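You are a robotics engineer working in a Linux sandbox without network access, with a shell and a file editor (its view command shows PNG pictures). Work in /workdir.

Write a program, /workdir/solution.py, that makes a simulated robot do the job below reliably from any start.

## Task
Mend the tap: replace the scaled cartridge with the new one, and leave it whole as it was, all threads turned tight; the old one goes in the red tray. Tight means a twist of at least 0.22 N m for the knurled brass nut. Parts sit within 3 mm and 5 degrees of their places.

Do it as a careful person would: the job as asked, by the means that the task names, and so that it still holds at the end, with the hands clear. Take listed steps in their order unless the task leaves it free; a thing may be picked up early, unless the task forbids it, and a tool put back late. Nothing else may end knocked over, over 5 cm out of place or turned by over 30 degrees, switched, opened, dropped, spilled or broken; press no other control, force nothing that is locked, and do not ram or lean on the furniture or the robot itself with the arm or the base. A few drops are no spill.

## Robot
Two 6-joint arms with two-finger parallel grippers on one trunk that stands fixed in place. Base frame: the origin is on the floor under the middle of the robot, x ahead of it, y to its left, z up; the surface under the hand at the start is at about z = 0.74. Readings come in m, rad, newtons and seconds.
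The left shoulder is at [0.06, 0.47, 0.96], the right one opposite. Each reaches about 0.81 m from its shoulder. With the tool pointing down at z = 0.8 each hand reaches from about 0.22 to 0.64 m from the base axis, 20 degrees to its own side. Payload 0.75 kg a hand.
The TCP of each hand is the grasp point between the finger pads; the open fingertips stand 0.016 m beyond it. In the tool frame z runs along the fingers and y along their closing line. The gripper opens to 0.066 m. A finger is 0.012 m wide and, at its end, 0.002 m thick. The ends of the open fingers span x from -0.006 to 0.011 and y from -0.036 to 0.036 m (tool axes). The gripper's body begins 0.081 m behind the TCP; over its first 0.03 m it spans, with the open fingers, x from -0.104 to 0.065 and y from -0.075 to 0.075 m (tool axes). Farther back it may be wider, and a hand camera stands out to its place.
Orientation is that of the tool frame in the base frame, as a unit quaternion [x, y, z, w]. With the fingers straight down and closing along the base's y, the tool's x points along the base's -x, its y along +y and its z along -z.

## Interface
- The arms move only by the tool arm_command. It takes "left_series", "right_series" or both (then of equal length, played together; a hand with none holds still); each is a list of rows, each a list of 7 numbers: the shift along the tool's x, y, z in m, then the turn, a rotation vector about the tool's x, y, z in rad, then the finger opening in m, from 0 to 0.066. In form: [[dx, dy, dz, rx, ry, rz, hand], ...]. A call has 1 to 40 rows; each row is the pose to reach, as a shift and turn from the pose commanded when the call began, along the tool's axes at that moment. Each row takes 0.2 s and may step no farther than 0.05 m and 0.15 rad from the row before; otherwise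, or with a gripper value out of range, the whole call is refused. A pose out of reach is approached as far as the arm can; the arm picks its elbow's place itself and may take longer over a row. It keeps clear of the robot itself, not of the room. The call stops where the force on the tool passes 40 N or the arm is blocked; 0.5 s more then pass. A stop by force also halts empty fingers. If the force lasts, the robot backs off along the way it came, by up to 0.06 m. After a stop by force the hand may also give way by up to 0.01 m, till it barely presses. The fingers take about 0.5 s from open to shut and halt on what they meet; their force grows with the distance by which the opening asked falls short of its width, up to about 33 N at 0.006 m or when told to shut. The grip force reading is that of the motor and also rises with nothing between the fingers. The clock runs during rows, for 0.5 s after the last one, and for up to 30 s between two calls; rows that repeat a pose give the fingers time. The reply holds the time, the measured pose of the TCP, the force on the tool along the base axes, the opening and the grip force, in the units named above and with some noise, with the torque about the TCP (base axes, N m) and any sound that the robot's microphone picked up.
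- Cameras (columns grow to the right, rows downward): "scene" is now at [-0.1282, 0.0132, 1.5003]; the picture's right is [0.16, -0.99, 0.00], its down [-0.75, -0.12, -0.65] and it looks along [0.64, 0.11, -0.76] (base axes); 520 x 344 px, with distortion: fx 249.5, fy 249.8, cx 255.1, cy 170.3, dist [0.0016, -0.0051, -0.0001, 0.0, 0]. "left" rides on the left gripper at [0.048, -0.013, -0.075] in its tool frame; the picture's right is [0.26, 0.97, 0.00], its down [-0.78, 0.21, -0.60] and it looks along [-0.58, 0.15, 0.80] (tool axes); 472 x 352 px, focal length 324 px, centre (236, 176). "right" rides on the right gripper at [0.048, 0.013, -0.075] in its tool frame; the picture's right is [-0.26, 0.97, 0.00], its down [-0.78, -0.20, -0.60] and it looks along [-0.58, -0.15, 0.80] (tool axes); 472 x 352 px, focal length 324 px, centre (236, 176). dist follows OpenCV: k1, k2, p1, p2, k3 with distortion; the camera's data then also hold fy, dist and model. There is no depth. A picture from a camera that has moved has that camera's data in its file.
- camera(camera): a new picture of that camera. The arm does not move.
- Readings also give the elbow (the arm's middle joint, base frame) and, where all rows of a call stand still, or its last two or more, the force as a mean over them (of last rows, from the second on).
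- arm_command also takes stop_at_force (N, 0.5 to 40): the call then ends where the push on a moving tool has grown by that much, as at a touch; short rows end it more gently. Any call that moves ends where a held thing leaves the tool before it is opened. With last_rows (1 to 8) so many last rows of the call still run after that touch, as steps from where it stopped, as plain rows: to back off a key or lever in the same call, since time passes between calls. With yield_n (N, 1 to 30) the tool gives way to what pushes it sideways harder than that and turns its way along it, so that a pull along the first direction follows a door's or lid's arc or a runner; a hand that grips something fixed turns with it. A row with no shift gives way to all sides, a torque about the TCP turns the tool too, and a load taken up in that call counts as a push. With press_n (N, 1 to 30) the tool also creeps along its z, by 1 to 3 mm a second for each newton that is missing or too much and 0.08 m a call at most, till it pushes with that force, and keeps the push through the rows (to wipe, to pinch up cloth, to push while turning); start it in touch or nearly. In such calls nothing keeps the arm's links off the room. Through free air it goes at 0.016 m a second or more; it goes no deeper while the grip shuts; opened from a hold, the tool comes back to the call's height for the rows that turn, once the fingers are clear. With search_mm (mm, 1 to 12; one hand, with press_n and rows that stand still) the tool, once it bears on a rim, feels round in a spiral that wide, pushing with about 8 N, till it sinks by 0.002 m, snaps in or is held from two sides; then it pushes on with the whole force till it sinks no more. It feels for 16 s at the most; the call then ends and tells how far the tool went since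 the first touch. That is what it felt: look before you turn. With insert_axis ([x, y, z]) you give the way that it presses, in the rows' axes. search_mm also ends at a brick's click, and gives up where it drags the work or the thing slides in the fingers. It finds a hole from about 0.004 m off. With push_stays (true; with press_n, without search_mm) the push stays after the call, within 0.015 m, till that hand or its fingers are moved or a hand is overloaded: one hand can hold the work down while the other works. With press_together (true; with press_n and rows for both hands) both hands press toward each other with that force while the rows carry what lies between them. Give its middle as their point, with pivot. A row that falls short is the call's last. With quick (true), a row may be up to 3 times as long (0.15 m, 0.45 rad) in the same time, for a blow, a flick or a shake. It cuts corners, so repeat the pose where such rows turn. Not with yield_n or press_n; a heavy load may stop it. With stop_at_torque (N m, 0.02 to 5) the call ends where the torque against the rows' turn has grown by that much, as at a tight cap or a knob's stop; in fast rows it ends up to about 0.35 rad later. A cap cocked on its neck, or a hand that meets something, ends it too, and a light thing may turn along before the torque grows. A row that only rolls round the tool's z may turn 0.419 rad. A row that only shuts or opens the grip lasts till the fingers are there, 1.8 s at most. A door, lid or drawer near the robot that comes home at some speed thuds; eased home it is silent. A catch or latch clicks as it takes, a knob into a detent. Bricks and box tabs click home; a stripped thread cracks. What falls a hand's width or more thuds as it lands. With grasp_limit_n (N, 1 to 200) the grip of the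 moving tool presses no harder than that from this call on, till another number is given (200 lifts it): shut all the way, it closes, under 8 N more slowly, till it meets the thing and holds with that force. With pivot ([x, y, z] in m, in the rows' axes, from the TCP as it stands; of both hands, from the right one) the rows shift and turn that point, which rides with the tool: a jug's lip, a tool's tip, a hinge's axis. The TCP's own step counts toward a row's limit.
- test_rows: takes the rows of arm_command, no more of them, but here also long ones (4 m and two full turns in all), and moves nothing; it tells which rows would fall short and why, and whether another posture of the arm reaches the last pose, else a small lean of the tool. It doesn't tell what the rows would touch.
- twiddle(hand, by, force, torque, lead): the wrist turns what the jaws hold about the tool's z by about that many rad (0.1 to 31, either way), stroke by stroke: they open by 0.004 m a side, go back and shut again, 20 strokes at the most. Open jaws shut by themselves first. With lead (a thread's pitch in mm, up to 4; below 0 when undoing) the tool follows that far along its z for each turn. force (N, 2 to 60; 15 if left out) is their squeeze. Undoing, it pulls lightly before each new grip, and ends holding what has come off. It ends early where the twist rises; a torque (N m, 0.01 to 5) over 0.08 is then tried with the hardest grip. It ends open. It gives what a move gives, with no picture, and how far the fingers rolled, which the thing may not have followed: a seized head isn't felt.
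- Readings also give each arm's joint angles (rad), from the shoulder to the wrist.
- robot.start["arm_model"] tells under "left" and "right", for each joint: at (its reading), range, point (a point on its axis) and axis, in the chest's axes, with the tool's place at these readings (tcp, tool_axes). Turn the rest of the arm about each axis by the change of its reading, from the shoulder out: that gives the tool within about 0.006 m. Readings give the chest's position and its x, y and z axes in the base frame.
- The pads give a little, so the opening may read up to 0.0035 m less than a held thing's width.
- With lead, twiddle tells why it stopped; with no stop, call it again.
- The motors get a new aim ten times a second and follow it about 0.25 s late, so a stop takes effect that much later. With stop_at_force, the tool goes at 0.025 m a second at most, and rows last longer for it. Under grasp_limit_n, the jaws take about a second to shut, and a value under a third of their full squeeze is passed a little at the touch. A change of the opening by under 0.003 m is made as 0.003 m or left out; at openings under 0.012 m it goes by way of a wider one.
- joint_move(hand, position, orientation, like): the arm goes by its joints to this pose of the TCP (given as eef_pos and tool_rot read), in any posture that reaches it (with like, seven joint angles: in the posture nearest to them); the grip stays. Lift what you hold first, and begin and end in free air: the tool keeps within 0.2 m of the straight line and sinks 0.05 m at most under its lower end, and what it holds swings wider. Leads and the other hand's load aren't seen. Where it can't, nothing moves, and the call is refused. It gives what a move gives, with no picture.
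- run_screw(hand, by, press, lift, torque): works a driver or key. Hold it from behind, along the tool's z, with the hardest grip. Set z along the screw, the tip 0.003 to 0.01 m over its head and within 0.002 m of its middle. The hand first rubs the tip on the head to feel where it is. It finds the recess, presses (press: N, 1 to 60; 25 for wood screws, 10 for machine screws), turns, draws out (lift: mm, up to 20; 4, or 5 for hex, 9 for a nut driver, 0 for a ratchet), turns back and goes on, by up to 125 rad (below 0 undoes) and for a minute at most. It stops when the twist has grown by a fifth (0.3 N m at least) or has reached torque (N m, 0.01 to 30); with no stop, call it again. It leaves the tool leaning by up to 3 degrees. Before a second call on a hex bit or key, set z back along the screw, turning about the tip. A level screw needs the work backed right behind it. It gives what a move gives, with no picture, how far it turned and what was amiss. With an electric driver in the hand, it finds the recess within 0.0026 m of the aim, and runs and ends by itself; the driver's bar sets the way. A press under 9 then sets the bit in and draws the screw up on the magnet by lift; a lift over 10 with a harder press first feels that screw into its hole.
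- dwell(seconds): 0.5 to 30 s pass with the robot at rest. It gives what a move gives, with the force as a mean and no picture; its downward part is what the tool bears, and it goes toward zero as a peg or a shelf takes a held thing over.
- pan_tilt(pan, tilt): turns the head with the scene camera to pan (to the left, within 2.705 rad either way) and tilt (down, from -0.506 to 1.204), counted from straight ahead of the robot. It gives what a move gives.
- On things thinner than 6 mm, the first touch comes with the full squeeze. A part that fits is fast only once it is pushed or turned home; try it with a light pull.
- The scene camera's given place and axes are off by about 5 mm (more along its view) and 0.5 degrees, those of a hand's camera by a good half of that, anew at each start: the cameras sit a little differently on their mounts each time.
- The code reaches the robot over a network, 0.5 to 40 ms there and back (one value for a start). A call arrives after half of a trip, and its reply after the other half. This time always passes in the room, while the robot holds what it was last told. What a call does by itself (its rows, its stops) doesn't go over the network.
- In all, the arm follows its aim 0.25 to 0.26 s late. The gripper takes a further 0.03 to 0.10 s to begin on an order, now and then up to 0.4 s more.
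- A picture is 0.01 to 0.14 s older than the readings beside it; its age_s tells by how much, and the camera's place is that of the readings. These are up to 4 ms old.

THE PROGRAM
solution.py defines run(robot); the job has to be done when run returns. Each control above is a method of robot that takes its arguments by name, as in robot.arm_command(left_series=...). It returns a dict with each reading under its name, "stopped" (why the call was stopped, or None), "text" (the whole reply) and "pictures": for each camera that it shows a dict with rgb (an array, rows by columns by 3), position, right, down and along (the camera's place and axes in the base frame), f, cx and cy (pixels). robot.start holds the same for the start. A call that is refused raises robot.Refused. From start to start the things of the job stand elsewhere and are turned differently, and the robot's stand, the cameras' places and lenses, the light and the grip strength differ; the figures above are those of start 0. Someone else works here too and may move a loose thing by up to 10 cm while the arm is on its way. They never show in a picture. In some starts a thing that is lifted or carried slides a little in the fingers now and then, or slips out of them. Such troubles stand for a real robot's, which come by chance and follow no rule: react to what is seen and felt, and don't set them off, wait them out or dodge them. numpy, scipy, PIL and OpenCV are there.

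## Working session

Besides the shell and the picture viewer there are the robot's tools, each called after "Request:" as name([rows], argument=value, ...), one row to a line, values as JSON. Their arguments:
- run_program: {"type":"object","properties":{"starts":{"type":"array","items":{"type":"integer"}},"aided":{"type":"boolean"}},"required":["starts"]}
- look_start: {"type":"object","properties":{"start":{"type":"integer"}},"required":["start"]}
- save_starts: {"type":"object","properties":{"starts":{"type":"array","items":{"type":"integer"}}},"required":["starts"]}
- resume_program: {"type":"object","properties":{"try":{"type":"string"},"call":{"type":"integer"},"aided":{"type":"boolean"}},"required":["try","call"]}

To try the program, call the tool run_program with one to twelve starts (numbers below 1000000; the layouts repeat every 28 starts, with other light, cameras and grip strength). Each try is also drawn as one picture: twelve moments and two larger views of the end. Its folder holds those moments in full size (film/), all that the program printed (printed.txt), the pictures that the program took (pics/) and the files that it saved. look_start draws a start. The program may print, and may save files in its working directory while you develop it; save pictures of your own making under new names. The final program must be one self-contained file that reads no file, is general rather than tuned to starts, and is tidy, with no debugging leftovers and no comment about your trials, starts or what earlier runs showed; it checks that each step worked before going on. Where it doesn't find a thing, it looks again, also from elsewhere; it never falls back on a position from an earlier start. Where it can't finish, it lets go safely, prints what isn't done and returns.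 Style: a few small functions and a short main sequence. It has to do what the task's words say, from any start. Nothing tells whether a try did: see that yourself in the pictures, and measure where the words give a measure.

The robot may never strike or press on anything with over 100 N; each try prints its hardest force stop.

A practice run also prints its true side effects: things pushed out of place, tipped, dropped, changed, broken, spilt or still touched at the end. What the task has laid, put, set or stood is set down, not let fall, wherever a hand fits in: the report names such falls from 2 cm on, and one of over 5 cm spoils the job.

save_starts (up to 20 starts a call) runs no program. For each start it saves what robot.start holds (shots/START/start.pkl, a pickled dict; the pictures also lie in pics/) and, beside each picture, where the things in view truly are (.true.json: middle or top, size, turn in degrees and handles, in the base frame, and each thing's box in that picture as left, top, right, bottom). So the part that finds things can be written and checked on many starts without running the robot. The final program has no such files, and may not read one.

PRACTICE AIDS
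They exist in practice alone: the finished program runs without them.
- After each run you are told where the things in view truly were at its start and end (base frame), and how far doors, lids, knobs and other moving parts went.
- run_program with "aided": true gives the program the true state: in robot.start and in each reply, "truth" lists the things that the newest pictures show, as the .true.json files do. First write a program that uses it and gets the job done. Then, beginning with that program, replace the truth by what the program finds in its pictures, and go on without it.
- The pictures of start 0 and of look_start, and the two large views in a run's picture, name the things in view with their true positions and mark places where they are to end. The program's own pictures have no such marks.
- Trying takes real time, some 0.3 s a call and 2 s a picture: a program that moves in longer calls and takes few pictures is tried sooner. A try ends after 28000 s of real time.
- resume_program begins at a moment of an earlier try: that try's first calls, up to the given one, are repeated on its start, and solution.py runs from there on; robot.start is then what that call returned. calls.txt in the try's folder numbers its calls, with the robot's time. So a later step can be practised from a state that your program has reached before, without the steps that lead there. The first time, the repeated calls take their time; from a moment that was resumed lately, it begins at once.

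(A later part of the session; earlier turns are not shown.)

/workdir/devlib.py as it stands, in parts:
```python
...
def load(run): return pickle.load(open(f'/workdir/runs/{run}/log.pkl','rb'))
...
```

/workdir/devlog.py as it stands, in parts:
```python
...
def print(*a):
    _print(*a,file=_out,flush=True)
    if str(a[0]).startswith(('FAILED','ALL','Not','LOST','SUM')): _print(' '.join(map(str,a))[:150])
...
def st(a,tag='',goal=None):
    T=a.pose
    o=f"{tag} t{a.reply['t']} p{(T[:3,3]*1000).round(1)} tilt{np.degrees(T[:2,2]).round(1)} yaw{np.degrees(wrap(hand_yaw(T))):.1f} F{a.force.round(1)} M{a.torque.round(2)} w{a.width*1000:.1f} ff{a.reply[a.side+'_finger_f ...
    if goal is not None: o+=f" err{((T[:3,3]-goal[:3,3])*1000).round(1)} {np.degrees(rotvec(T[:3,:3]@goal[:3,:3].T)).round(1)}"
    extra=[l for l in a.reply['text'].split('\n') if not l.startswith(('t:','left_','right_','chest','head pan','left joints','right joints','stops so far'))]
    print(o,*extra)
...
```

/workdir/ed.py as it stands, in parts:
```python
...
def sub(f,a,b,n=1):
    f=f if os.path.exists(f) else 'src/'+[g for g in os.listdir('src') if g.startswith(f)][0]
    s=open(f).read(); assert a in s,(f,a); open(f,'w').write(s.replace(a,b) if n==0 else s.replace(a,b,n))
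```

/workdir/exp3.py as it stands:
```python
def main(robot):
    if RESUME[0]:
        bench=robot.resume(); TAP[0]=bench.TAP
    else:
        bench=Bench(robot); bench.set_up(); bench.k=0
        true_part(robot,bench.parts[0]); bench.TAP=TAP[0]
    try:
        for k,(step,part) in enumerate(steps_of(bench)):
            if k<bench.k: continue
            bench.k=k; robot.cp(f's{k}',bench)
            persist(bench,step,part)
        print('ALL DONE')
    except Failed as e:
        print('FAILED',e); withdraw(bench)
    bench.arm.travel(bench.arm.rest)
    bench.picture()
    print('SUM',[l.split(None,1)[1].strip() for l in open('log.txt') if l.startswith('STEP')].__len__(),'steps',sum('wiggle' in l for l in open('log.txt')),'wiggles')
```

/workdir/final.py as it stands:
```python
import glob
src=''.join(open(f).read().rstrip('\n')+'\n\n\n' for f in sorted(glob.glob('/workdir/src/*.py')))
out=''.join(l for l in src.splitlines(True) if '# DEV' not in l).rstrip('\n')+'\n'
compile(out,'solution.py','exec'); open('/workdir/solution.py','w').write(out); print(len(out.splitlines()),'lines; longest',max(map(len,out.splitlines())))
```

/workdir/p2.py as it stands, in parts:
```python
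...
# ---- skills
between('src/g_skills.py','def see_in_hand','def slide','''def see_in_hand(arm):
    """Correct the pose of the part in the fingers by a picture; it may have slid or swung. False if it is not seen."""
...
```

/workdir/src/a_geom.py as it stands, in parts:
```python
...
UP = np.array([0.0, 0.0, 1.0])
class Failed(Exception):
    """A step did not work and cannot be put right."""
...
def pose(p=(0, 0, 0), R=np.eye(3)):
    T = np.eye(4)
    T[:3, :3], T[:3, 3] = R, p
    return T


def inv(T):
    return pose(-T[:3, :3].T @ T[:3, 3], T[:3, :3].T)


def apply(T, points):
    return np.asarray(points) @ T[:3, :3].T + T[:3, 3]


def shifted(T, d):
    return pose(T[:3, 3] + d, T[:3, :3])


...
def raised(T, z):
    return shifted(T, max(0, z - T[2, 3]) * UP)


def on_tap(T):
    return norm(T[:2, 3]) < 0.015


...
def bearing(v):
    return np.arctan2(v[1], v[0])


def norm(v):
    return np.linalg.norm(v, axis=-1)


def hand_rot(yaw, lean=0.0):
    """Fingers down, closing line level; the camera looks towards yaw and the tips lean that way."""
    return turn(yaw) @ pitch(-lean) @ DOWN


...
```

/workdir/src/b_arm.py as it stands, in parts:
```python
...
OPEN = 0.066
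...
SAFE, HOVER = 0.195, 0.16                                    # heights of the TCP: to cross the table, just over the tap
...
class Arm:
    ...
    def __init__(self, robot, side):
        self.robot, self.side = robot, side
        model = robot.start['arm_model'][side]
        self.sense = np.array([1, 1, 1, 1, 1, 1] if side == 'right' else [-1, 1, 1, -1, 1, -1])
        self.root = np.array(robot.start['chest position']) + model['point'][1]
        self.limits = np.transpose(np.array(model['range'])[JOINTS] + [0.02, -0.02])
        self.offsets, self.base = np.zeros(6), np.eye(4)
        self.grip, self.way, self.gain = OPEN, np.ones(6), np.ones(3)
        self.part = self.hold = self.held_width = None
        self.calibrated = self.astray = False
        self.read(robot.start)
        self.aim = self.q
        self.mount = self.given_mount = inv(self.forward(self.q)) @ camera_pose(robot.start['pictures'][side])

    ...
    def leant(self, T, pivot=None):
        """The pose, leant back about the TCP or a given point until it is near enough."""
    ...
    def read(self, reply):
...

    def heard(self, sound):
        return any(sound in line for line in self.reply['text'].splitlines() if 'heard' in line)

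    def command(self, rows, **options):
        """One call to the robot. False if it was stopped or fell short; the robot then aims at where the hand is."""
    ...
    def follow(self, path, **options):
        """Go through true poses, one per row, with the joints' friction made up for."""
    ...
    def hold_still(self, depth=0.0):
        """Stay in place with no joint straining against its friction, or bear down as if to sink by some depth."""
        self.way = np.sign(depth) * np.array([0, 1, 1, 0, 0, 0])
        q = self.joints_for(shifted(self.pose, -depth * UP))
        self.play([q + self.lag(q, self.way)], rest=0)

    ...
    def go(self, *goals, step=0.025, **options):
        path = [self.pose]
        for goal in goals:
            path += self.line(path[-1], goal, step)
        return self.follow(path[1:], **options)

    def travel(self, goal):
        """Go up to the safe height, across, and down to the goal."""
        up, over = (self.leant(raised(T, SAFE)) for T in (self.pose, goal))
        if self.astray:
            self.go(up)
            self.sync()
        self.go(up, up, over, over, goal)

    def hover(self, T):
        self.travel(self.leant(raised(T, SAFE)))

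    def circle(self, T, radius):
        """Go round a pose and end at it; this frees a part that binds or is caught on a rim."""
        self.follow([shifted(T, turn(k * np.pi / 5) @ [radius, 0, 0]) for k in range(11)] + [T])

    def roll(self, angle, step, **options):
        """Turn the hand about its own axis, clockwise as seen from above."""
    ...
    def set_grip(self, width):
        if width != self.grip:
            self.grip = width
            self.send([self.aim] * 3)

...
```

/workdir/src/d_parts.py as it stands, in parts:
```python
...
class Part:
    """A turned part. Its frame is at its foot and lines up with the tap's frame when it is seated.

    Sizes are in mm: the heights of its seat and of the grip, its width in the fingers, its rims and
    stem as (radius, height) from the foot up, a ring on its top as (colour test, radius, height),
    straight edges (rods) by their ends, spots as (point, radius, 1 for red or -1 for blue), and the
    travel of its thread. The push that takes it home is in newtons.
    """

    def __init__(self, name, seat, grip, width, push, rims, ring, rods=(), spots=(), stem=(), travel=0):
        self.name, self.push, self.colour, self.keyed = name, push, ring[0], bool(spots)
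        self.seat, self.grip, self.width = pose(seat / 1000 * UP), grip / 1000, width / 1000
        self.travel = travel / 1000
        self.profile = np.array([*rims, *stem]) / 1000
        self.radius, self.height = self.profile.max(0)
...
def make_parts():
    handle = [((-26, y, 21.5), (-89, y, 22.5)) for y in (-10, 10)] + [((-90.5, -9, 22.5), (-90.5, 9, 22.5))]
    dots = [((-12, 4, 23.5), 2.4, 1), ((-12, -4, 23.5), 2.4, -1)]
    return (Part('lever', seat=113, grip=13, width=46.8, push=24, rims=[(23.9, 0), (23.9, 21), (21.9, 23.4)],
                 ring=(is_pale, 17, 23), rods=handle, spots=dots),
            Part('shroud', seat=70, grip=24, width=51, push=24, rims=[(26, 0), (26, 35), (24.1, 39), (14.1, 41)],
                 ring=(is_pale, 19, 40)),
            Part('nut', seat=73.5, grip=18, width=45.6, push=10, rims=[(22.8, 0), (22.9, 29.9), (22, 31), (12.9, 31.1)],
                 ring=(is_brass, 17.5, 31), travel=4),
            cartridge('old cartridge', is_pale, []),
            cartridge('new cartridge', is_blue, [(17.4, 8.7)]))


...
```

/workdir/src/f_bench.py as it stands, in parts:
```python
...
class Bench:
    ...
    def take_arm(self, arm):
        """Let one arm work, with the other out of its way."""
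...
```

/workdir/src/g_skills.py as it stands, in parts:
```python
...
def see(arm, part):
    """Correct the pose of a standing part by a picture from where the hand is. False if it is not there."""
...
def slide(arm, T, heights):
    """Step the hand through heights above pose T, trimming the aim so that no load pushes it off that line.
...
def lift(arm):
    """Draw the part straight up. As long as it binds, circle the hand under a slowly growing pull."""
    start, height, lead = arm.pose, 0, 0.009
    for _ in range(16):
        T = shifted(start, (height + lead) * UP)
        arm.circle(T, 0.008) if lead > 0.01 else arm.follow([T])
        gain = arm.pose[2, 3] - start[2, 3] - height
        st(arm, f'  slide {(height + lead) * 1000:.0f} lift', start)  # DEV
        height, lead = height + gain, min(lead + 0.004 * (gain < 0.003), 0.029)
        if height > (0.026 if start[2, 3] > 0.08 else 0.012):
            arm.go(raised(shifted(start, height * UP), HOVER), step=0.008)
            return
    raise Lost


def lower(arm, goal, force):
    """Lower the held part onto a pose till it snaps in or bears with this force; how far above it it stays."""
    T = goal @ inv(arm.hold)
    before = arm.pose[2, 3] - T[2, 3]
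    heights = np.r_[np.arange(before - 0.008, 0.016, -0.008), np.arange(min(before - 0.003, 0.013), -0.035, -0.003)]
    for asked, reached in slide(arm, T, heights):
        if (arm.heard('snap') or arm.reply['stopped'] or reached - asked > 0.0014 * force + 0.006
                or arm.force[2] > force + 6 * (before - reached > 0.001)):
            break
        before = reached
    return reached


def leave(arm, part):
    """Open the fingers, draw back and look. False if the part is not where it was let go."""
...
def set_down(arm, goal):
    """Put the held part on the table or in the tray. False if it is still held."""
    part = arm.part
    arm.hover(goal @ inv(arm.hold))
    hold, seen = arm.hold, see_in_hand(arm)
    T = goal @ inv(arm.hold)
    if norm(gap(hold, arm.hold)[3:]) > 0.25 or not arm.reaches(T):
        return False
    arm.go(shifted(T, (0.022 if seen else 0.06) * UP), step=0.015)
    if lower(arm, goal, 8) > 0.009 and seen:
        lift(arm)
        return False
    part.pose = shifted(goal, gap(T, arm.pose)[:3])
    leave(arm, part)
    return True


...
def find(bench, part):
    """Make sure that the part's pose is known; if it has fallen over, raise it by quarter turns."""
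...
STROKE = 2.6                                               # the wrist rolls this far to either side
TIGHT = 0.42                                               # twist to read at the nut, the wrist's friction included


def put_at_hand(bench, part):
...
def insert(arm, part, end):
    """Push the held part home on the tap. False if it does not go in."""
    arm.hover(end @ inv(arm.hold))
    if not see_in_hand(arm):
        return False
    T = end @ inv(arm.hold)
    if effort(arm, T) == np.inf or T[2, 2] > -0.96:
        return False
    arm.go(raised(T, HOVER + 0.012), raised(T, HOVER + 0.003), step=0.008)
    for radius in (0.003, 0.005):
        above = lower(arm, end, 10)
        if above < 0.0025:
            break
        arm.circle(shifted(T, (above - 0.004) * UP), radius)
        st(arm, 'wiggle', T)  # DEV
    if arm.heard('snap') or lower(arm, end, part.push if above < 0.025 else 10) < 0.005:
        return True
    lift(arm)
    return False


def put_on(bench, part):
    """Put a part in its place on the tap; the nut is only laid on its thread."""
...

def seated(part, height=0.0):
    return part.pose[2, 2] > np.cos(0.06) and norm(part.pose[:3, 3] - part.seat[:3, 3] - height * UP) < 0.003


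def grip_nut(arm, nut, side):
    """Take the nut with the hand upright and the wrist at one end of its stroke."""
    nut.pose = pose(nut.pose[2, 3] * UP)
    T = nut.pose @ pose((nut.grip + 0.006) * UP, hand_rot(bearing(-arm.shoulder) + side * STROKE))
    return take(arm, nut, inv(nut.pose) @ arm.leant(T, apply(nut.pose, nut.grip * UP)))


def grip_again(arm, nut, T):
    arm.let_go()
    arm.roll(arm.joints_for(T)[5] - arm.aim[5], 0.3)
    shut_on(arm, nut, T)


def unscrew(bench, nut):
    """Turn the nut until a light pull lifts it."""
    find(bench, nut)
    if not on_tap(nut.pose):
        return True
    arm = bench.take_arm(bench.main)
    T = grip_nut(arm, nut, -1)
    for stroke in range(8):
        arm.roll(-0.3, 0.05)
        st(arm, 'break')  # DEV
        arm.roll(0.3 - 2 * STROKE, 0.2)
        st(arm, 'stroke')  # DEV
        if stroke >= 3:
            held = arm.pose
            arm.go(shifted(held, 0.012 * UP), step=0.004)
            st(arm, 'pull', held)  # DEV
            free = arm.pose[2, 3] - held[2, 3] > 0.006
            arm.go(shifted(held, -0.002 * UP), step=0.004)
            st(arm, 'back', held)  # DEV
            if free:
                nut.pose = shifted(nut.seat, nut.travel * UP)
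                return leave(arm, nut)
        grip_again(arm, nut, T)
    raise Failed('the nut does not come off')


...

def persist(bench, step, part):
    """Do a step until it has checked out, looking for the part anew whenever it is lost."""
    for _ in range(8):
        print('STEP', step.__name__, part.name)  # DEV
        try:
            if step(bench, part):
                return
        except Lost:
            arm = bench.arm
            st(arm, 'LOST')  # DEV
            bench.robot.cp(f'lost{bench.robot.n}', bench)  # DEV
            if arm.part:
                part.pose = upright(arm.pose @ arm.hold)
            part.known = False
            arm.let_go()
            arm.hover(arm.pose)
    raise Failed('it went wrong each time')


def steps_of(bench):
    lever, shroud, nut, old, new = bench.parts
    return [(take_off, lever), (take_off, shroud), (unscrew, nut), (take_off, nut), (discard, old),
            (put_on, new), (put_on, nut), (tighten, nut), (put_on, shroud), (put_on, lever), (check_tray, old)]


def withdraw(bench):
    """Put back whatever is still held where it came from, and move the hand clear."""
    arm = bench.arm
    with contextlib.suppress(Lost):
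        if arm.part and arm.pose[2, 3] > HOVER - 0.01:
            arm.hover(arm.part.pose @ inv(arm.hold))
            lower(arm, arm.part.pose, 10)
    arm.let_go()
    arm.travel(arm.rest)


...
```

```bash
cd /workdir && cat stops.py | head -20; for s in 3013 3015 3019; do echo == $s; grep -n -i 'force' runs/042_start$s/log.txt | cut -c1-260;  done
```

```text
import sys,pickle,glob,numpy as np
for run in sys.argv[1:]:
  for d in sorted(glob.glob(f'runs/{run}*')):
    L=[l for l in pickle.load(open(d+'/log.pkl','rb')) if l[0]!='note']
    cps={n:k for k,(n,b) in pickle.load(open(d+'/cps.pkl','rb')).items()}
    cur=''
    for k,(n,kw,r) in enumerate(L):
        if isinstance(r,dict) and 'text' in r and k:
            ex=[l for l in r['text'].split('\n') if not l.startswith(('t:','left_','right_','chest','head pan','left joints','right joints','stops so far'))]
            ex=[l for l in ex if any(w in l for w in ('stopped','reach','blocked','thud','crack')) and 'torque' not in l and 'twist' not in l]
            if ex:
                side='left' if 'left_series' in kw else 'right'
                rows=kw.get(side+'_series',[])
                print(d[5:],cur,k,n,len(rows),'t',r['t'],np.round(r[side+'_eef_pos'],3),r[side+'_contact_force'],' | '.join(ex)[:210])
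        cur=cps.get(k,cur)
== 3013
106:  slide 14 lift t274.2 p[ -6.2  -1.7 131.7] tilt[21.9 -0.3] yaw-1.7 F[ 1.7  1.5 -5. ] M[-0.16  0.14 -0.01] w7.9 ff30.2 err[-2.8 -1.9  2.4] [0.3 0.3 0.1] stopped in row 9 (right hand): the force on the tool passed its limit at 40 N (the readings are from af
107:  slide 19 lift t276.3 p[ -8.5  -1.1 139.6] tilt[22.1 -1.1] yaw-2.1 F[ -5.  -11.7  -6.1] M[ 0.18 -0.15  0.1 ] w7.9 ff30.3 err[-5.1 -1.3 10.3] [-0.3  0.  -0.3] stopped in row 9 (right hand): the force on the tool passed its limit at 40 N (the readings are f
108:  slide 27 lift t278.2 p[ -7.6   0.3 145. ] tilt[21.8 -1.3] yaw-1.8 F[ -8.4 -15.7  -5.7] M[ 0.42 -0.27  0.18] w7.9 ff29.7 err[-4.2  0.1 15.7] [-0.7  0.3  0. ] stopped in row 8 (right hand): the force on the tool passed its limit at 40 N (the readings are f
== 3015
201:stroke t488.9 p[ -3.3   0.5 101.8] tilt[ 0.4 -1. ] yaw-4.5 F[ 5.3 -7.3  4.7] M[ 0.26 -0.15 -0.1 ] w45.6 ff33.6 err[-4.2  1.3  0.3] [   2.3   -1.7 -106. ] stopped in row 21 (left hand): the force on the tool passed its limit at 40 N (the readings are from a
== 3019
108:  slide 33 lift t285.9 p[ -3.4  -0.7 147.1] tilt[ 2.5 -1.3] yaw-0.3 F[-13.7 -19.2  -7.2] M[ 0.33 -0.11  0.01] w8.0 ff32.9 err[-3.8 -0.9 17.7] [-1.2  0.7 -0.1] stopped in row 7 (right hand): the force on the tool passed its limit at 40 N (the readings are f
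```

```bash
cd /workdir && sed -n '/STEP put_on lever/,$p' runs/042_start3015/log.txt | grep -v -E '^(CP)' | cut -c1-215 | head -60; grep -E 'SEEN.*(new cart)' runs/042_start3015/log.txt | cut -c1-200
```

```text
STEP put_on lever
   SEEN see lever 0.77 p[108.6 299.2   0.8] yaw-21.1 tilt[ 0. -0.] moved[-0.2 -0.2  0.2] TRUTHERR[-0.2  0.3  1.3] -0 truetilt 0 call 604
  slide 14 trim[-0.6 -0.3] t975.7 p[109.1 300.3  34.7] tilt[ 5.7 -6.6] yaw-49.7 F[ 3.5 -0.6  3.5] M[ 0.02  0.34 -0.03] w65.9 ff0.1 err[ 1.1  0.5 14.2] [-0.1 -0.2  0. ]
  slide 6 trim[-1.   0.1] t976.7 p[108.8 299.1  25.8] tilt[ 5.7 -6.5] yaw-49.8 F[2.3 0.2 3.4] M[ 0.03  0.33 -0.01] w65.9 ff0.2 err[ 0.8 -0.7  5.2] [ 0.  -0.2 -0.1]
  slide 0 trim[-1.3  0.2] t977.6 p[108.6 299.6  20.5] tilt[ 5.7 -6.5] yaw-49.9 F[ 2.6 -1.1  4.3] M[ 0.08  0.31 -0.04] w65.9 ff0.0 err[ 0.6 -0.2 -0. ] [ 0.1 -0.2 -0.2]
   SEEN see lever 0.71 p[108.7 299.2   0.1] yaw-21.1 tilt[ 0.  -0.1] moved[ 0.1 -0.  -0.7] TRUTHERR[-0.1  0.3  0.6] -0 truetilt 0 call 609
shut t980.1 p[108.6 299.6  20.5] tilt[ 5.7 -6.5] yaw-49.9 F[-5.5  1.1 -0.8] M[0.01 0.02 0.02] w47.3 ff33.5
  slide 9 lift t981.0 p[107.8 300.4  27.2] tilt[ 5.4 -6.2] yaw-50.0 F[ 0.7  1.  -8.5] M[-0.1  -0.35  0.01] w47.3 ff32.9 err[-0.8  0.8  6.7] [ 0.3  0.2 -0.1]
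  slide 16 lift t982.0 p[108.2 300.1  34.7] tilt[ 5.5 -6.3] yaw-49.7 F[-1.9  0.5 -7.1] M[-0.08 -0.33  0.05] w47.3 ff32.4 err[-0.4  0.5 14.1] [0.2 0.2 0.2]
   SEEN hand [0.57, 0.59, 0.58] lever 0.57 p[ -0.    0.1 170.1] yaw-0.1 tilt[ 0.3 -0.4] moved[-0.2  0.1 -0.1] TRUTHERR[-0.   0.1 -0.4] -0 truetilt 0 call 616
  slide 23 trim[0.  0.1] t993.5 p[ -0.3  -0.2 159.6] tilt[ 7.8 -4. ] yaw-28.9 F[ 16.1 -16.7   0.1] M[0.29 0.17 0.02] w47.3 ff32.8 err[-0.1 -0.3 26.1] [ 0.  -0.  -0.1]
  slide 13 trim[ 0.4 -0.1] t994.5 p[ -1.    0.5 143.2] tilt[ 7.5 -3.9] yaw-28.6 F[-13.7  15.9  -2.6] M[-0.23 -0.2  -0.01] w47.3 ff33.1 err[-0.8  0.4  9.7] [0.1 0.2 0.1]
  slide 10 trim[ 0.4 -0.5] t995.5 p[ -0.3   0.8 138.4] tilt[ 7.4 -3.5] yaw-28.6 F[-14.5  14.5  -2.1] M[-0.08 -0.    0.01] w47.3 ff32.9 err[-0.   0.8  4.9] [0.5 0.3 0.2]
  slide 7 trim[ 0.4 -0.1] t996.4 p[ -0.1  -0.7 139.8] tilt[ 7.7 -4.3] yaw-29.0 F[ 12.3 -14.4  -3.1] M[0.16 0.07 0.02] w47.3 ff33.2 err[ 0.1 -0.8  6.3] [-0.2  0.1 -0.3]
  slide 4 trim[-0.   0.2] t997.4 p[  0.5  -0.5 138.8] tilt[ 7.9 -4.3] yaw-28.8 F[ 15.2 -18.3  -1.2] M[0.2  0.21 0.  ] w47.3 ff33.3 err[ 0.8 -0.5  5.3] [-0.3 -0.1 -0. ]
  slide 1 trim[-0.2  0.3] t998.3 p[  0.1  -0.1 135.3] tilt[ 8.  -4.1] yaw-28.6 F[ 16.7 -18.3  -0.4] M[0.2  0.29 0.01] w47.3 ff32.9 err[ 0.3 -0.2  1.8] [-0.2 -0.2  0.2]
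  slide -2 trim[-0.5  0.6] t999.2 p[  0.4  -0.5 134.6] tilt[ 8.2 -4.2] yaw-28.8 F[  8.9 -10.3  14.6] M[0.38 0.32 0.02] w47.3 ff33.4 err[ 0.7 -0.6  1.1] [-0.2 -0.5 -0. ]
  slide -2 trim[-0.2  0.2] t1000.2 p[  0.1  -0.4 134.9] tilt[ 8.  -4.2] yaw-28.9 F[-14.6  15.7   2.4] M[-0.13 -0.28  0.  ] w47.3 ff33.2 err[ 0.3 -0.4  1.4] [-0.1 -0.3 -0.1]
  slide -5 trim[-0.5  0.5] t1001.2 p[  0.4  -0.6 134.6] tilt[ 8.1 -4.3] yaw-28.8 F[ 7.4 -9.2 15.9] M[ 0.46  0.2  -0.02] w47.3 ff33.0 err[ 0.6 -0.6  1.1] [-0.3 -0.4  0. ]
  slide -8 trim[-0.8  0.8] t1002.1 p[  0.3  -0.5 134.7] tilt[ 7.9 -4.3] yaw-28.8 F[-14.4  15.8   6.9] M[-0.07 -0.29  0.02] w47.3 ff33.5 err[ 0.6 -0.5  1.2] [-0.3 -0.2 -0. ]
  slide -11 trim[-1.1  1. ] t1003.0 p[  0.4  -0.4 134.7] tilt[ 7.9 -4.3] yaw-28.7 F[-13.2  14.2   9.6] M[ 0.08 -0.16 -0.02] w47.3 ff32.8 err[ 0.6 -0.5  1.2] [-0.3 -0.2  0.1]
  slide -14 trim[-1.4  1.3] t1004.0 p[  0.3  -0.5 134.6] tilt[ 8.1 -4.1] yaw-28.8 F[-1.6  3.  14.3] M[ 0.3   0.34 -0.01] w47.3 ff33.1 err[ 0.5 -0.6  1.1] [-0.1 -0.4  0. ]
  slide -17 trim[-1.8  1.7] t1004.9 p[  0.6  -0.7 134.4] tilt[ 8.4 -4.5] yaw-28.8 F[-4.6  3.9 19. ] M[ 0.21 -0.02  0.  ] w47.3 ff33.0 err[ 0.8 -0.8  0.9] [-0.5 -0.6 -0. ]
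  slide -20 trim[-2.1  2. ] t1005.9 p[  0.4  -0.4 134.4] tilt[ 8.2 -4.5] yaw-28.8 F[-12.7  12.8  13.9] M[-0.08 -0.3   0.02] w47.3 ff33.3 err[ 0.6 -0.5  0.9] [-0.5 -0.4 -0. ]
  slide -23 trim[-2.6  2.4] t1006.8 p[  0.8  -0.8 134.3] tilt[ 7.8 -4.2] yaw-28.8 F[-16.9  16.9  15.8] M[-0.08 -0.29 -0.02] w47.3 ff33.3 err[ 1.  -0.9  0.8] [-0.2 -0.1 -0. ]
  slide -26 trim[-3.7  3. ] t1007.8 p[  1.9  -1.2 130.9] tilt[ 8.  -4.5] yaw-28.4 F[ 3.  -2.7 21.5] M[0.48 0.24 0.02] w47.0 ff32.3 err[ 2.1 -1.2 -2.6] [-0.6 -0.3  0.4]
  slide -29 trim[-4.8  3.7] t1008.7 p[  1.9  -1.3 130.4] tilt[ 8.  -4.5] yaw-28.5 F[-6.   9.  18.2] M[-0.04 -0.01  0.  ] w47.0 ff31.6 err[ 2.2 -1.3 -3.1] [-0.5 -0.3  0.3]
  slide -32 trim[-5.9  4.4] t1009.7 p[  2.1  -1.4 128. ] tilt[ 8.1 -4.6] yaw-29.0 F[ 8.  -7.3 22.1] M[0.31 0.25 0.05] w46.7 ff31.4 err[ 2.3 -1.5 -5.5] [-0.6 -0.4 -0.2]
  slide -35 trim[-6.9  4.9] t1010.6 p[  1.8  -0.8 127. ] tilt[ 8.4 -4.4] yaw-29.0 F[  9.6 -10.3  24.8] M[ 0.21  0.4  -0.05] w46.7 ff31.6 err[ 2.  -0.8 -6.5] [-0.4 -0.7 -0.2] heard: snap
   SEEN see lever 0.73 p[ -0.4  -0.1 114.1] yaw-4.5 tilt[ 0. -0.] moved[-0.4 -0.1  1.1] TRUTHERR[-0.2 -0.1  0.6] 1 truetilt 0 call 640
STEP check_tray old cartridge
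check tray 0.4166666666666667
ALL DONE
SUM 16 steps 1 wiggles
   SEEN scan 0 new cartridge 0.74 p[-97.   59.7   1.2] yaw81.7 tilt[-0.2  0. ] moved[10.6  0.9  1.2] TRUTHERR[-0.6 -0.7  1.2] -125 truetilt 0 call 211
   SEEN scan 0 new cartridge 0.74 p[-96.5  59.1   0.3] yaw-159.2 tilt[ 0.1 -0.6] moved[11.   0.4  0.3] TRUTHERR[-0.2 -1.2  0.3] -6 truetilt 0 call 213
   SEEN scan True new cartridge 0.88 p[-95.8  60.   -0.6] yaw-152.9 tilt[ 0.1 -0. ] moved[11.7  1.2 -0.6] TRUTHERR[ 0.5 -0.4 -0.6] 0 truetilt 0 call 216
   SEEN see new cartridge 0.91 p[-95.6  59.4  -1.1] yaw-153.3 tilt[-0. -0.] moved[ 0.3 -0.6 -0.5] TRUTHERR[ 0.8 -0.9 -1.1] -0 truetilt 0 call 219
   SEEN see new cartridge 0.87 p[-95.2  59.6  -0.4] yaw-153.1 tilt[0.1 0.2] moved[0.3 0.2 0.7] TRUTHERR[ 1.1 -0.7 -0.4] -0 truetilt 0 call 224
   SEEN hand [0.69, 0.68, 0.68] new cartridge 0.69 p[  0.4   0.9 125.6] yaw0.0 tilt[0.  0.1] moved[ 0.9 -0.5 -0. ] TRUTHERR[-0.1 -0.1 -0.4] 0 truetilt 0 call 232
   SEEN see new cartridge 0.85 p[ 0.1 -0.2 60.7] yaw-0.1 tilt[ 0.  -0.8] moved[ 0.1 -0.2  0.7] TRUTHERR[-0.4  0.8 -0.3] -0 truetilt 1 call 262
```

```bash
cd /workdir && cat > t51.py <<'EOF'
import pickle,sys
for d in sys.argv[1:]:
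    L=[l for l in pickle.load(open(f'runs/{d}/log.pkl','rb')) if l[0]!='note']
    last={}
    for k,(n,kw,r) in enumerate(L):
        if isinstance(r,dict) and 'truth' in r:
            for t in r['truth']:
                if t['name'] in('new cartridge','tap lever') and 'centre' in t:
                    v=(tuple(t['centre']),t['yaw'],t['tilt'])
                    if last.get(t['name'])!=v and t['centre'][2]>0.8 and k>200: print(d,k,t['name'],v)
                    last[t['name']]=v
EOF
python3 t51.py 042_start3015 042_start3021| cut -c1-120 | tail -50
```

```text
042_start3015 436 new cartridge ((0.461, 0.03, 0.834), -89.0, 0)
042_start3015 443 new cartridge ((0.461, 0.03, 0.834), -88.0, 1)
042_start3015 458 new cartridge ((0.461, 0.03, 0.834), -88.0, 0)
042_start3015 519 new cartridge ((0.461, 0.03, 0.834), -89.0, 0)
042_start3015 614 tap lever ((0.54, 0.342, 0.891), -111.0, 0)
042_start3015 615 tap lever ((0.428, 0.03, 0.923), -90.0, 0)
042_start3015 617 tap lever ((0.428, 0.03, 0.897), -90.0, 0)
042_start3015 618 tap lever ((0.428, 0.03, 0.891), -90.0, 0)
042_start3015 619 tap lever ((0.427, 0.03, 0.875), -90.0, 0)
042_start3015 620 tap lever ((0.428, 0.031, 0.87), -90.0, 0)
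042_start3015 621 tap lever ((0.428, 0.029, 0.871), -90.0, 0)
042_start3015 622 tap lever ((0.429, 0.03, 0.87), -90.0, 1)
042_start3015 623 tap lever ((0.428, 0.03, 0.867), -90.0, 1)
042_start3015 624 tap lever ((0.428, 0.03, 0.867), -90.0, 0)
042_start3015 630 tap lever ((0.429, 0.03, 0.867), -90.0, 0)
042_start3015 631 tap lever ((0.428, 0.03, 0.867), -90.0, 0)
042_start3015 632 tap lever ((0.429, 0.03, 0.867), -90.0, 1)
042_start3015 633 tap lever ((0.429, 0.03, 0.867), -92.0, 0)
042_start3015 634 tap lever ((0.428, 0.031, 0.867), -92.0, 0)
042_start3015 635 tap lever ((0.428, 0.033, 0.867), -95.0, 0)
042_start3015 636 tap lever ((0.428, 0.033, 0.866), -95.0, 0)
042_start3021 232 new cartridge ((0.284, 0.057, 0.866), -168.0, 0)
042_start3021 233 new cartridge ((0.41, 0.082, 0.899), -91.0, 0)
042_start3021 235 new cartridge ((0.412, 0.08, 0.871), -91.0, 0)
042_start3021 236 new cartridge ((0.412, 0.079, 0.863), -91.0, 1)
042_start3021 237 new cartridge ((0.41, 0.079, 0.855), -91.0, 0)
042_start3021 238 new cartridge ((0.411, 0.08, 0.852), -91.0, 0)
042_start3021 239 new cartridge ((0.411, 0.08, 0.85), -91.0, 0)
042_start3021 240 new cartridge ((0.411, 0.08, 0.847), -91.0, 0)
042_start3021 241 new cartridge ((0.411, 0.08, 0.844), -91.0, 0)
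042_start3021 242 new cartridge ((0.41, 0.08, 0.839), -91.0, 0)
042_start3021 243 new cartridge ((0.411, 0.08, 0.838), -91.0, 0)
042_start3021 244 new cartridge ((0.411, 0.08, 0.835), -91.0, 0)
042_start3021 245 new cartridge ((0.411, 0.08, 0.834), -91.0, 0)
042_start3021 247 new cartridge ((0.411, 0.079, 0.834), -90.0, 1)
042_start3021 280 new cartridge ((0.411, 0.079, 0.834), -90.0, 0)
042_start3021 281 new cartridge ((0.411, 0.08, 0.834), -90.0, 0)
042_start3021 334 new cartridge ((0.411, 0.08, 0.834), -91.0, 0)
042_start3021 396 tap lever ((0.298, 0.195, 0.892), -62.0, 1)
042_start3021 397 tap lever ((0.378, 0.081, 0.927), -91.0, 0)
042_start3021 399 tap lever ((0.379, 0.079, 0.896), -92.0, 0)
042_start3021 400 tap lever ((0.379, 0.079, 0.891), -92.0, 0)
042_start3021 401 tap lever ((0.378, 0.081, 0.879), -92.0, 0)
042_start3021 402 tap lever ((0.377, 0.08, 0.876), -91.0, 0)
042_start3021 403 tap lever ((0.378, 0.081, 0.875), -92.0, 0)
042_start3021 404 tap lever ((0.378, 0.081, 0.87), -91.0, 0)
042_start3021 405 tap lever ((0.378, 0.081, 0.867), -92.0, 0)
042_start3021 406 tap lever ((0.378, 0.08, 0.866), -91.0, 0)
042_start3021 410 tap lever ((0.379, 0.08, 0.866), -92.0, 1)
042_start3021 411 tap lever ((0.378, 0.081, 0.866), -92.0, 0)
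```

```bash
cd /workdir && cat > t52.py <<'EOF'
import sys,pickle,glob,re,numpy as np
for run in sys.argv[1:]:
  for d in sorted(glob.glob(f'runs/{run}*')):
    L=[l for l in pickle.load(open(d+'/log.pkl','rb')) if l[0]!='note']
    cps={n:k for k,(n,b) in pickle.load(open(d+'/cps.pkl','rb')).items() if k[0]=='s'}
    cur='';o=[]
    for k,(n,kw,r) in enumerate(L):
        if k and n=='arm_command':
            h=[l for l in r['text'].split('\n') if 'heard' in l]
            if h and 'snap' in h[0]:
                side='left' if 'left_series' in kw else 'right'
                F=[L[j][2][side+'_contact_force'][2] for j in range(k-2,k+1) if side+'_contact_force' in L[j][2]]
                o.append(f"{cur}:{len(kw[side+'_series'])}r F{max(F):.0f} ff{r[side+'_finger_force']:.0f}")
        cur=cps.get(k,cur)
    print(d[5:],*o,sep=' | ')
EOF
python3 t52.py 036 037 041 042
```

```text
036_start1000 | s8:2r F20 ff31 | s9:2r F23 ff31
036_start1002 | s8:2r F19 ff33 | s9:2r F22 ff33
036_start1012 | s8:2r F19 ff33 | s9:2r F20 ff33
036_start1017 | s8:2r F13 ff33 | s9:2r F19 ff33
037_start2000 | s8:2r F16 ff33 | s9:2r F22 ff33
037_start2002 | s8:2r F16 ff33 | s9:2r F24 ff33
037_start2005
037_start2006 | s8:2r F21 ff32 | s9:2r F20 ff33
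037_start2007 | s8:2r F24 ff34 | s9:2r F20 ff34
037_start2011 | s8:2r F16 ff34 | s9:2r F20 ff32
037_start2012 | s8:2r F20 ff33 | s9:2r F21 ff32
037_start2014 | s8:2r F17 ff33 | s9:2r F22 ff32
037_start2021 | s8:2r F16 ff32 | s9:2r F20 ff33
037_start2026 | s8:2r F22 ff28 | s9:2r F20 ff28
037_start2027 | s8:2r F23 ff33 | s9:2r F20 ff33
037_start2029
041_start3000 | s8:2r F20 ff33 | s9:2r F22 ff32
041_start3001 | s8:1r F24 ff31 | s9:2r F21 ff31
041_start3002 | s8:2r F22 ff33 | s9:2r F23 ff32
041_start3003 | s8:2r F17 ff33 | s9:2r F21 ff33
041_start3004 | s8:2r F16 ff33 | s9:2r F21 ff32
041_start3005 | s8:2r F18 ff32 | s9:2r F24 ff33
041_start3006 | s8:2r F19 ff31 | s9:2r F23 ff30
041_start3007 | s8:2r F21 ff28 | s9:2r F19 ff27
041_start3008 | s8:2r F19 ff33 | s9:2r F22 ff33
041_start3009 | s8:2r F19 ff32 | s9:2r F22 ff34
041_start3010 | s8:2r F17 ff28 | s9:2r F24 ff28
041_start3011 | s8:2r F22 ff33 | s9:2r F20 ff32
042_start3012 | s8:2r F20 ff33 | s9:2r F20 ff32
042_start3013 | s8:2r F23 ff30 | s9:2r F23 ff30
042_start3014 | s8:2r F20 ff33 | s9:2r F22 ff32
042_start3015 | s8:2r F24 ff33 | s9:2r F25 ff32
042_start3016 | s8:2r F20 ff31 | s9:2r F26 ff31
042_start3017 | s8:2r F17 ff33 | s9:2r F24 ff33
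042_start3018 | s8:2r F17 ff33 | s9:2r F19 ff33
042_start3019 | s8:2r F19 ff33 | s9:2r F25 ff33
042_start3020 | s8:2r F22 ff33 | s9:2r F17 ff33
042_start3021 | s8:2r F21 ff29 | s9:2r F22 ff29
042_start3022 | s8:2r F23 ff32 | s9:2r F22 ff32
042_start3023 | s8:2r F24 ff29 | s9:2r F22 ff29
```

```bash
cd /workdir && cat > p14.py <<'EOF'
from ed import sub
import re
sub('b_','''        self.calibrated = self.astray = False
''','''        self.calibrated = self.astray = self.snapped = False
''')
sub('b_','''
    def heard(self, sound):
        return any(sound in line for line in self.reply['text'].splitlines() if 'heard' in line)
''','''        self.snapped |= any('heard' in line and 'snap' in line for line in reply['text'].splitlines())
''')
sub('g_','''        arm.circle(T, 0.008) if lead > 0.01 else arm.follow([T])
''','''        arm.circle(T, min(lead - 0.009, 0.008)) if lead > 0.01 else arm.follow([T])
''')
sub('g_','''def lower(arm, goal, force):
    """Lower the held part onto a pose till it snaps in or bears with this force; how far above it it stays."""
    T = goal @ inv(arm.hold)
    before = arm.pose[2, 3] - T[2, 3]
    heights = np.r_[np.arange(before - 0.008, 0.016, -0.008), np.arange(min(before - 0.003, 0.013), -0.035, -0.003)]
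    for asked, reached in slide(arm, T, heights):
        if (arm.heard('snap') or arm.reply['stopped'] or reached - asked > 0.0014 * force + 0.006
''','''def lower(arm, T, force):
    """Lower the hand to pose T till something snaps in or it bears with this force; how far above T it stays."""
    before, snapped = arm.pose[2, 3] - T[2, 3], arm.snapped
    heights = np.r_[np.arange(before - 0.008, 0.016, -0.008), np.arange(min(before - 0.003, 0.013), -0.055, -0.003)]
    for asked, reached in slide(arm, T, heights):
        if (arm.snapped > snapped or arm.reply['stopped'] or reached - asked > 0.0014 * force + 0.006 or reached < -0.025
''')
sub('g_','if lower(arm, goal, 8) > 0.009','if lower(arm, T, 8) > 0.009')
sub('g_','''    arm.go(raised(T, HOVER + 0.012), raised(T, HOVER + 0.003), step=0.008)
    for radius in (0.003, 0.005):
        above = lower(arm, end, 10)
''','''    arm.go(raised(T, HOVER + 0.012), raised(T, HOVER + 0.003), step=0.008)
    arm.snapped = False
    for radius in (0.003, 0.005):
        above = lower(arm, T, 10)
''')
sub('g_','''    if arm.heard('snap') or lower(arm, end, part.push if above < 0.025 else 10) < 0.005:''','''    if arm.snapped or lower(arm, T, part.push if above < 0.025 else 10) < 0.005:''')
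sub('g_','''            arm.hover(arm.part.pose @ inv(arm.hold))
            lower(arm, arm.part.pose, 10)
''','''            T = arm.part.pose @ inv(arm.hold)
            arm.hover(T)
            lower(arm, T, 10)
''')
sub('g_','''def seated(part, height=0.0):
    return part.pose[2, 2] > np.cos(0.06) and norm(part.pose[:3, 3] - part.seat[:3, 3] - height * UP) < 0.003
''','''def seated(part, height=0.0):
    straight = part.pose[2, 2] > np.cos(0.06) and (part.name != 'lever' or abs(bearing(part.pose[:3, 0])) < 0.055)
    return straight and norm(part.pose[:3, 3] - part.seat[:3, 3] - height * UP) < 0.003


def press_home(arm, part):
    """Press with both fingertips on the top of a part on the tap, and look at it again."""
    radius, _, height = apply(part.seat, part.top[0])
    R = hand_rot(bearing(-arm.shoulder))
    T = arm.leant(pose(height * UP - R @ FINGERTIP, R), height * UP)
    arm.set_grip(2 * radius - 0.002)
    arm.travel(shifted(T, 0.03 * UP))
    lower(arm, T, 32)
    st(arm, 'pressed', T)  # DEV
    arm.hold_still()
    arm.go(arm.leant(shifted(T, 0.025 * UP)), step=0.008)
    arm.set_grip(OPEN)
    part.known = see(arm, part)
    arm.hover(arm.pose)


def snap_on(bench, part):
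    """Put on a part that is fast only once it has snapped in."""
    if not put_on(bench, part):
        return False
    if not bench.arm.snapped:
        press_home(bench.arm, part)
    return bench.arm.snapped and part.known and seated(part)
''')
sub('g_','''TIGHT = 0.42                                               # twist to read at the nut, the wrist's friction included
''','''TIGHT = 0.42                                               # twist to read at the nut, the wrist's friction included
FINGERTIP = np.array([0.005, 0, 0.015])                    # between the fingers' ends, in the tool's frame
''')
sub('g_','(put_on, shroud), (put_on, lever)','(snap_on, shroud), (snap_on, lever)')
sub('d_',"width=46.8, push=24","width=46.8, push=14")
sub('d_',"width=51, push=24","width=51, push=14")
sub('d_',"The push that takes it home is in newtons.","The push with which it is put in is in newtons.")
s=open('src/g_skills.py').read()
a=s.index('def unscrew('); b=s.index('def persist(')
s=s[:a]+'''def comes_up(arm):
    """Whether a light pull lifts what the fingers hold; it is put down again."""
    held = arm.pose
    arm.go(shifted(held, 0.012 * UP), step=0.004)
    st(arm, 'pull', held)  # DEV
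    free = arm.pose[2, 3] - held[2, 3] > 0.006
    arm.go(shifted(held, -0.002 * UP) if free else held, step=0.004)
    st(arm, 'back', held)  # DEV
    return free


def unscrew(bench, nut):
    """Turn the nut until a light pull lifts it."""
    find(bench, nut)
    if not on_tap(nut.pose):
        return True
    arm = bench.take_arm(bench.main)
    T = grip_nut(arm, nut, -1)
    for _ in range(9):
        if comes_up(arm):
            nut.pose = shifted(nut.seat, nut.travel * UP)
            return leave(arm, nut)
        arm.roll(-0.3, 0.05)
        st(arm, 'break')  # DEV
        arm.roll(0.3 - 2 * STROKE, 0.2, stop_at_torque=0.6)
        st(arm, 'stroke')  # DEV
        grip_again(arm, nut, T)
    raise Failed('the nut does not come off')


def wring(arm):
    """Turn on in small steps till the nut is tight; the twist that it then bears."""
    for _ in range(20):
        arm.roll(0.012, 0.1)
        st(arm, 'tight')  # DEV
        if arm.torque[2] > TIGHT:
            break
    return arm.torque[2]


def tighten(bench, nut):
    """Screw the nut down, pressing lightly, and tighten it. If it has gone on askew, take it off and begin anew."""
    find(bench, nut)
    if not on_tap(nut.pose):
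        persist(bench, put_on, nut)
    arm = bench.take_arm(bench.main)
    T = grip_nut(arm, nut, 1)
    for stroke in range(10):
        arm.hold_still(0.004)
        st(arm, 'press', T)  # DEV
        free = arm.roll(2 * STROKE, 0.1 if stroke < 2 else 0.06, stop_at_torque=0.22)
        st(arm, 'stroke', T)  # DEV
        tight = not free and wring(arm) > 0.8 * TIGHT
        if tight:
            break
        grip_again(arm, nut, shifted(T, -0.001 * min(stroke + 1, 4) * UP))
    nut.pose = nut.seat
    if leave(arm, nut) and seated(nut):
        return tight
    persist(bench, unscrew, nut)
    persist(bench, put_on, nut)
    return False


'''+s[b:]
open('src/g_skills.py','w').write(s)
EOF
python3 p14.py && grep -n "heard" src/*.py && python3 final.py && python3 mk.py exp3.py
```

```text
src/b_arm.py:117:        self.snapped |= any('heard' in line and 'snap' in line for line in reply['text'].splitlines())
1539 lines; longest 121
```

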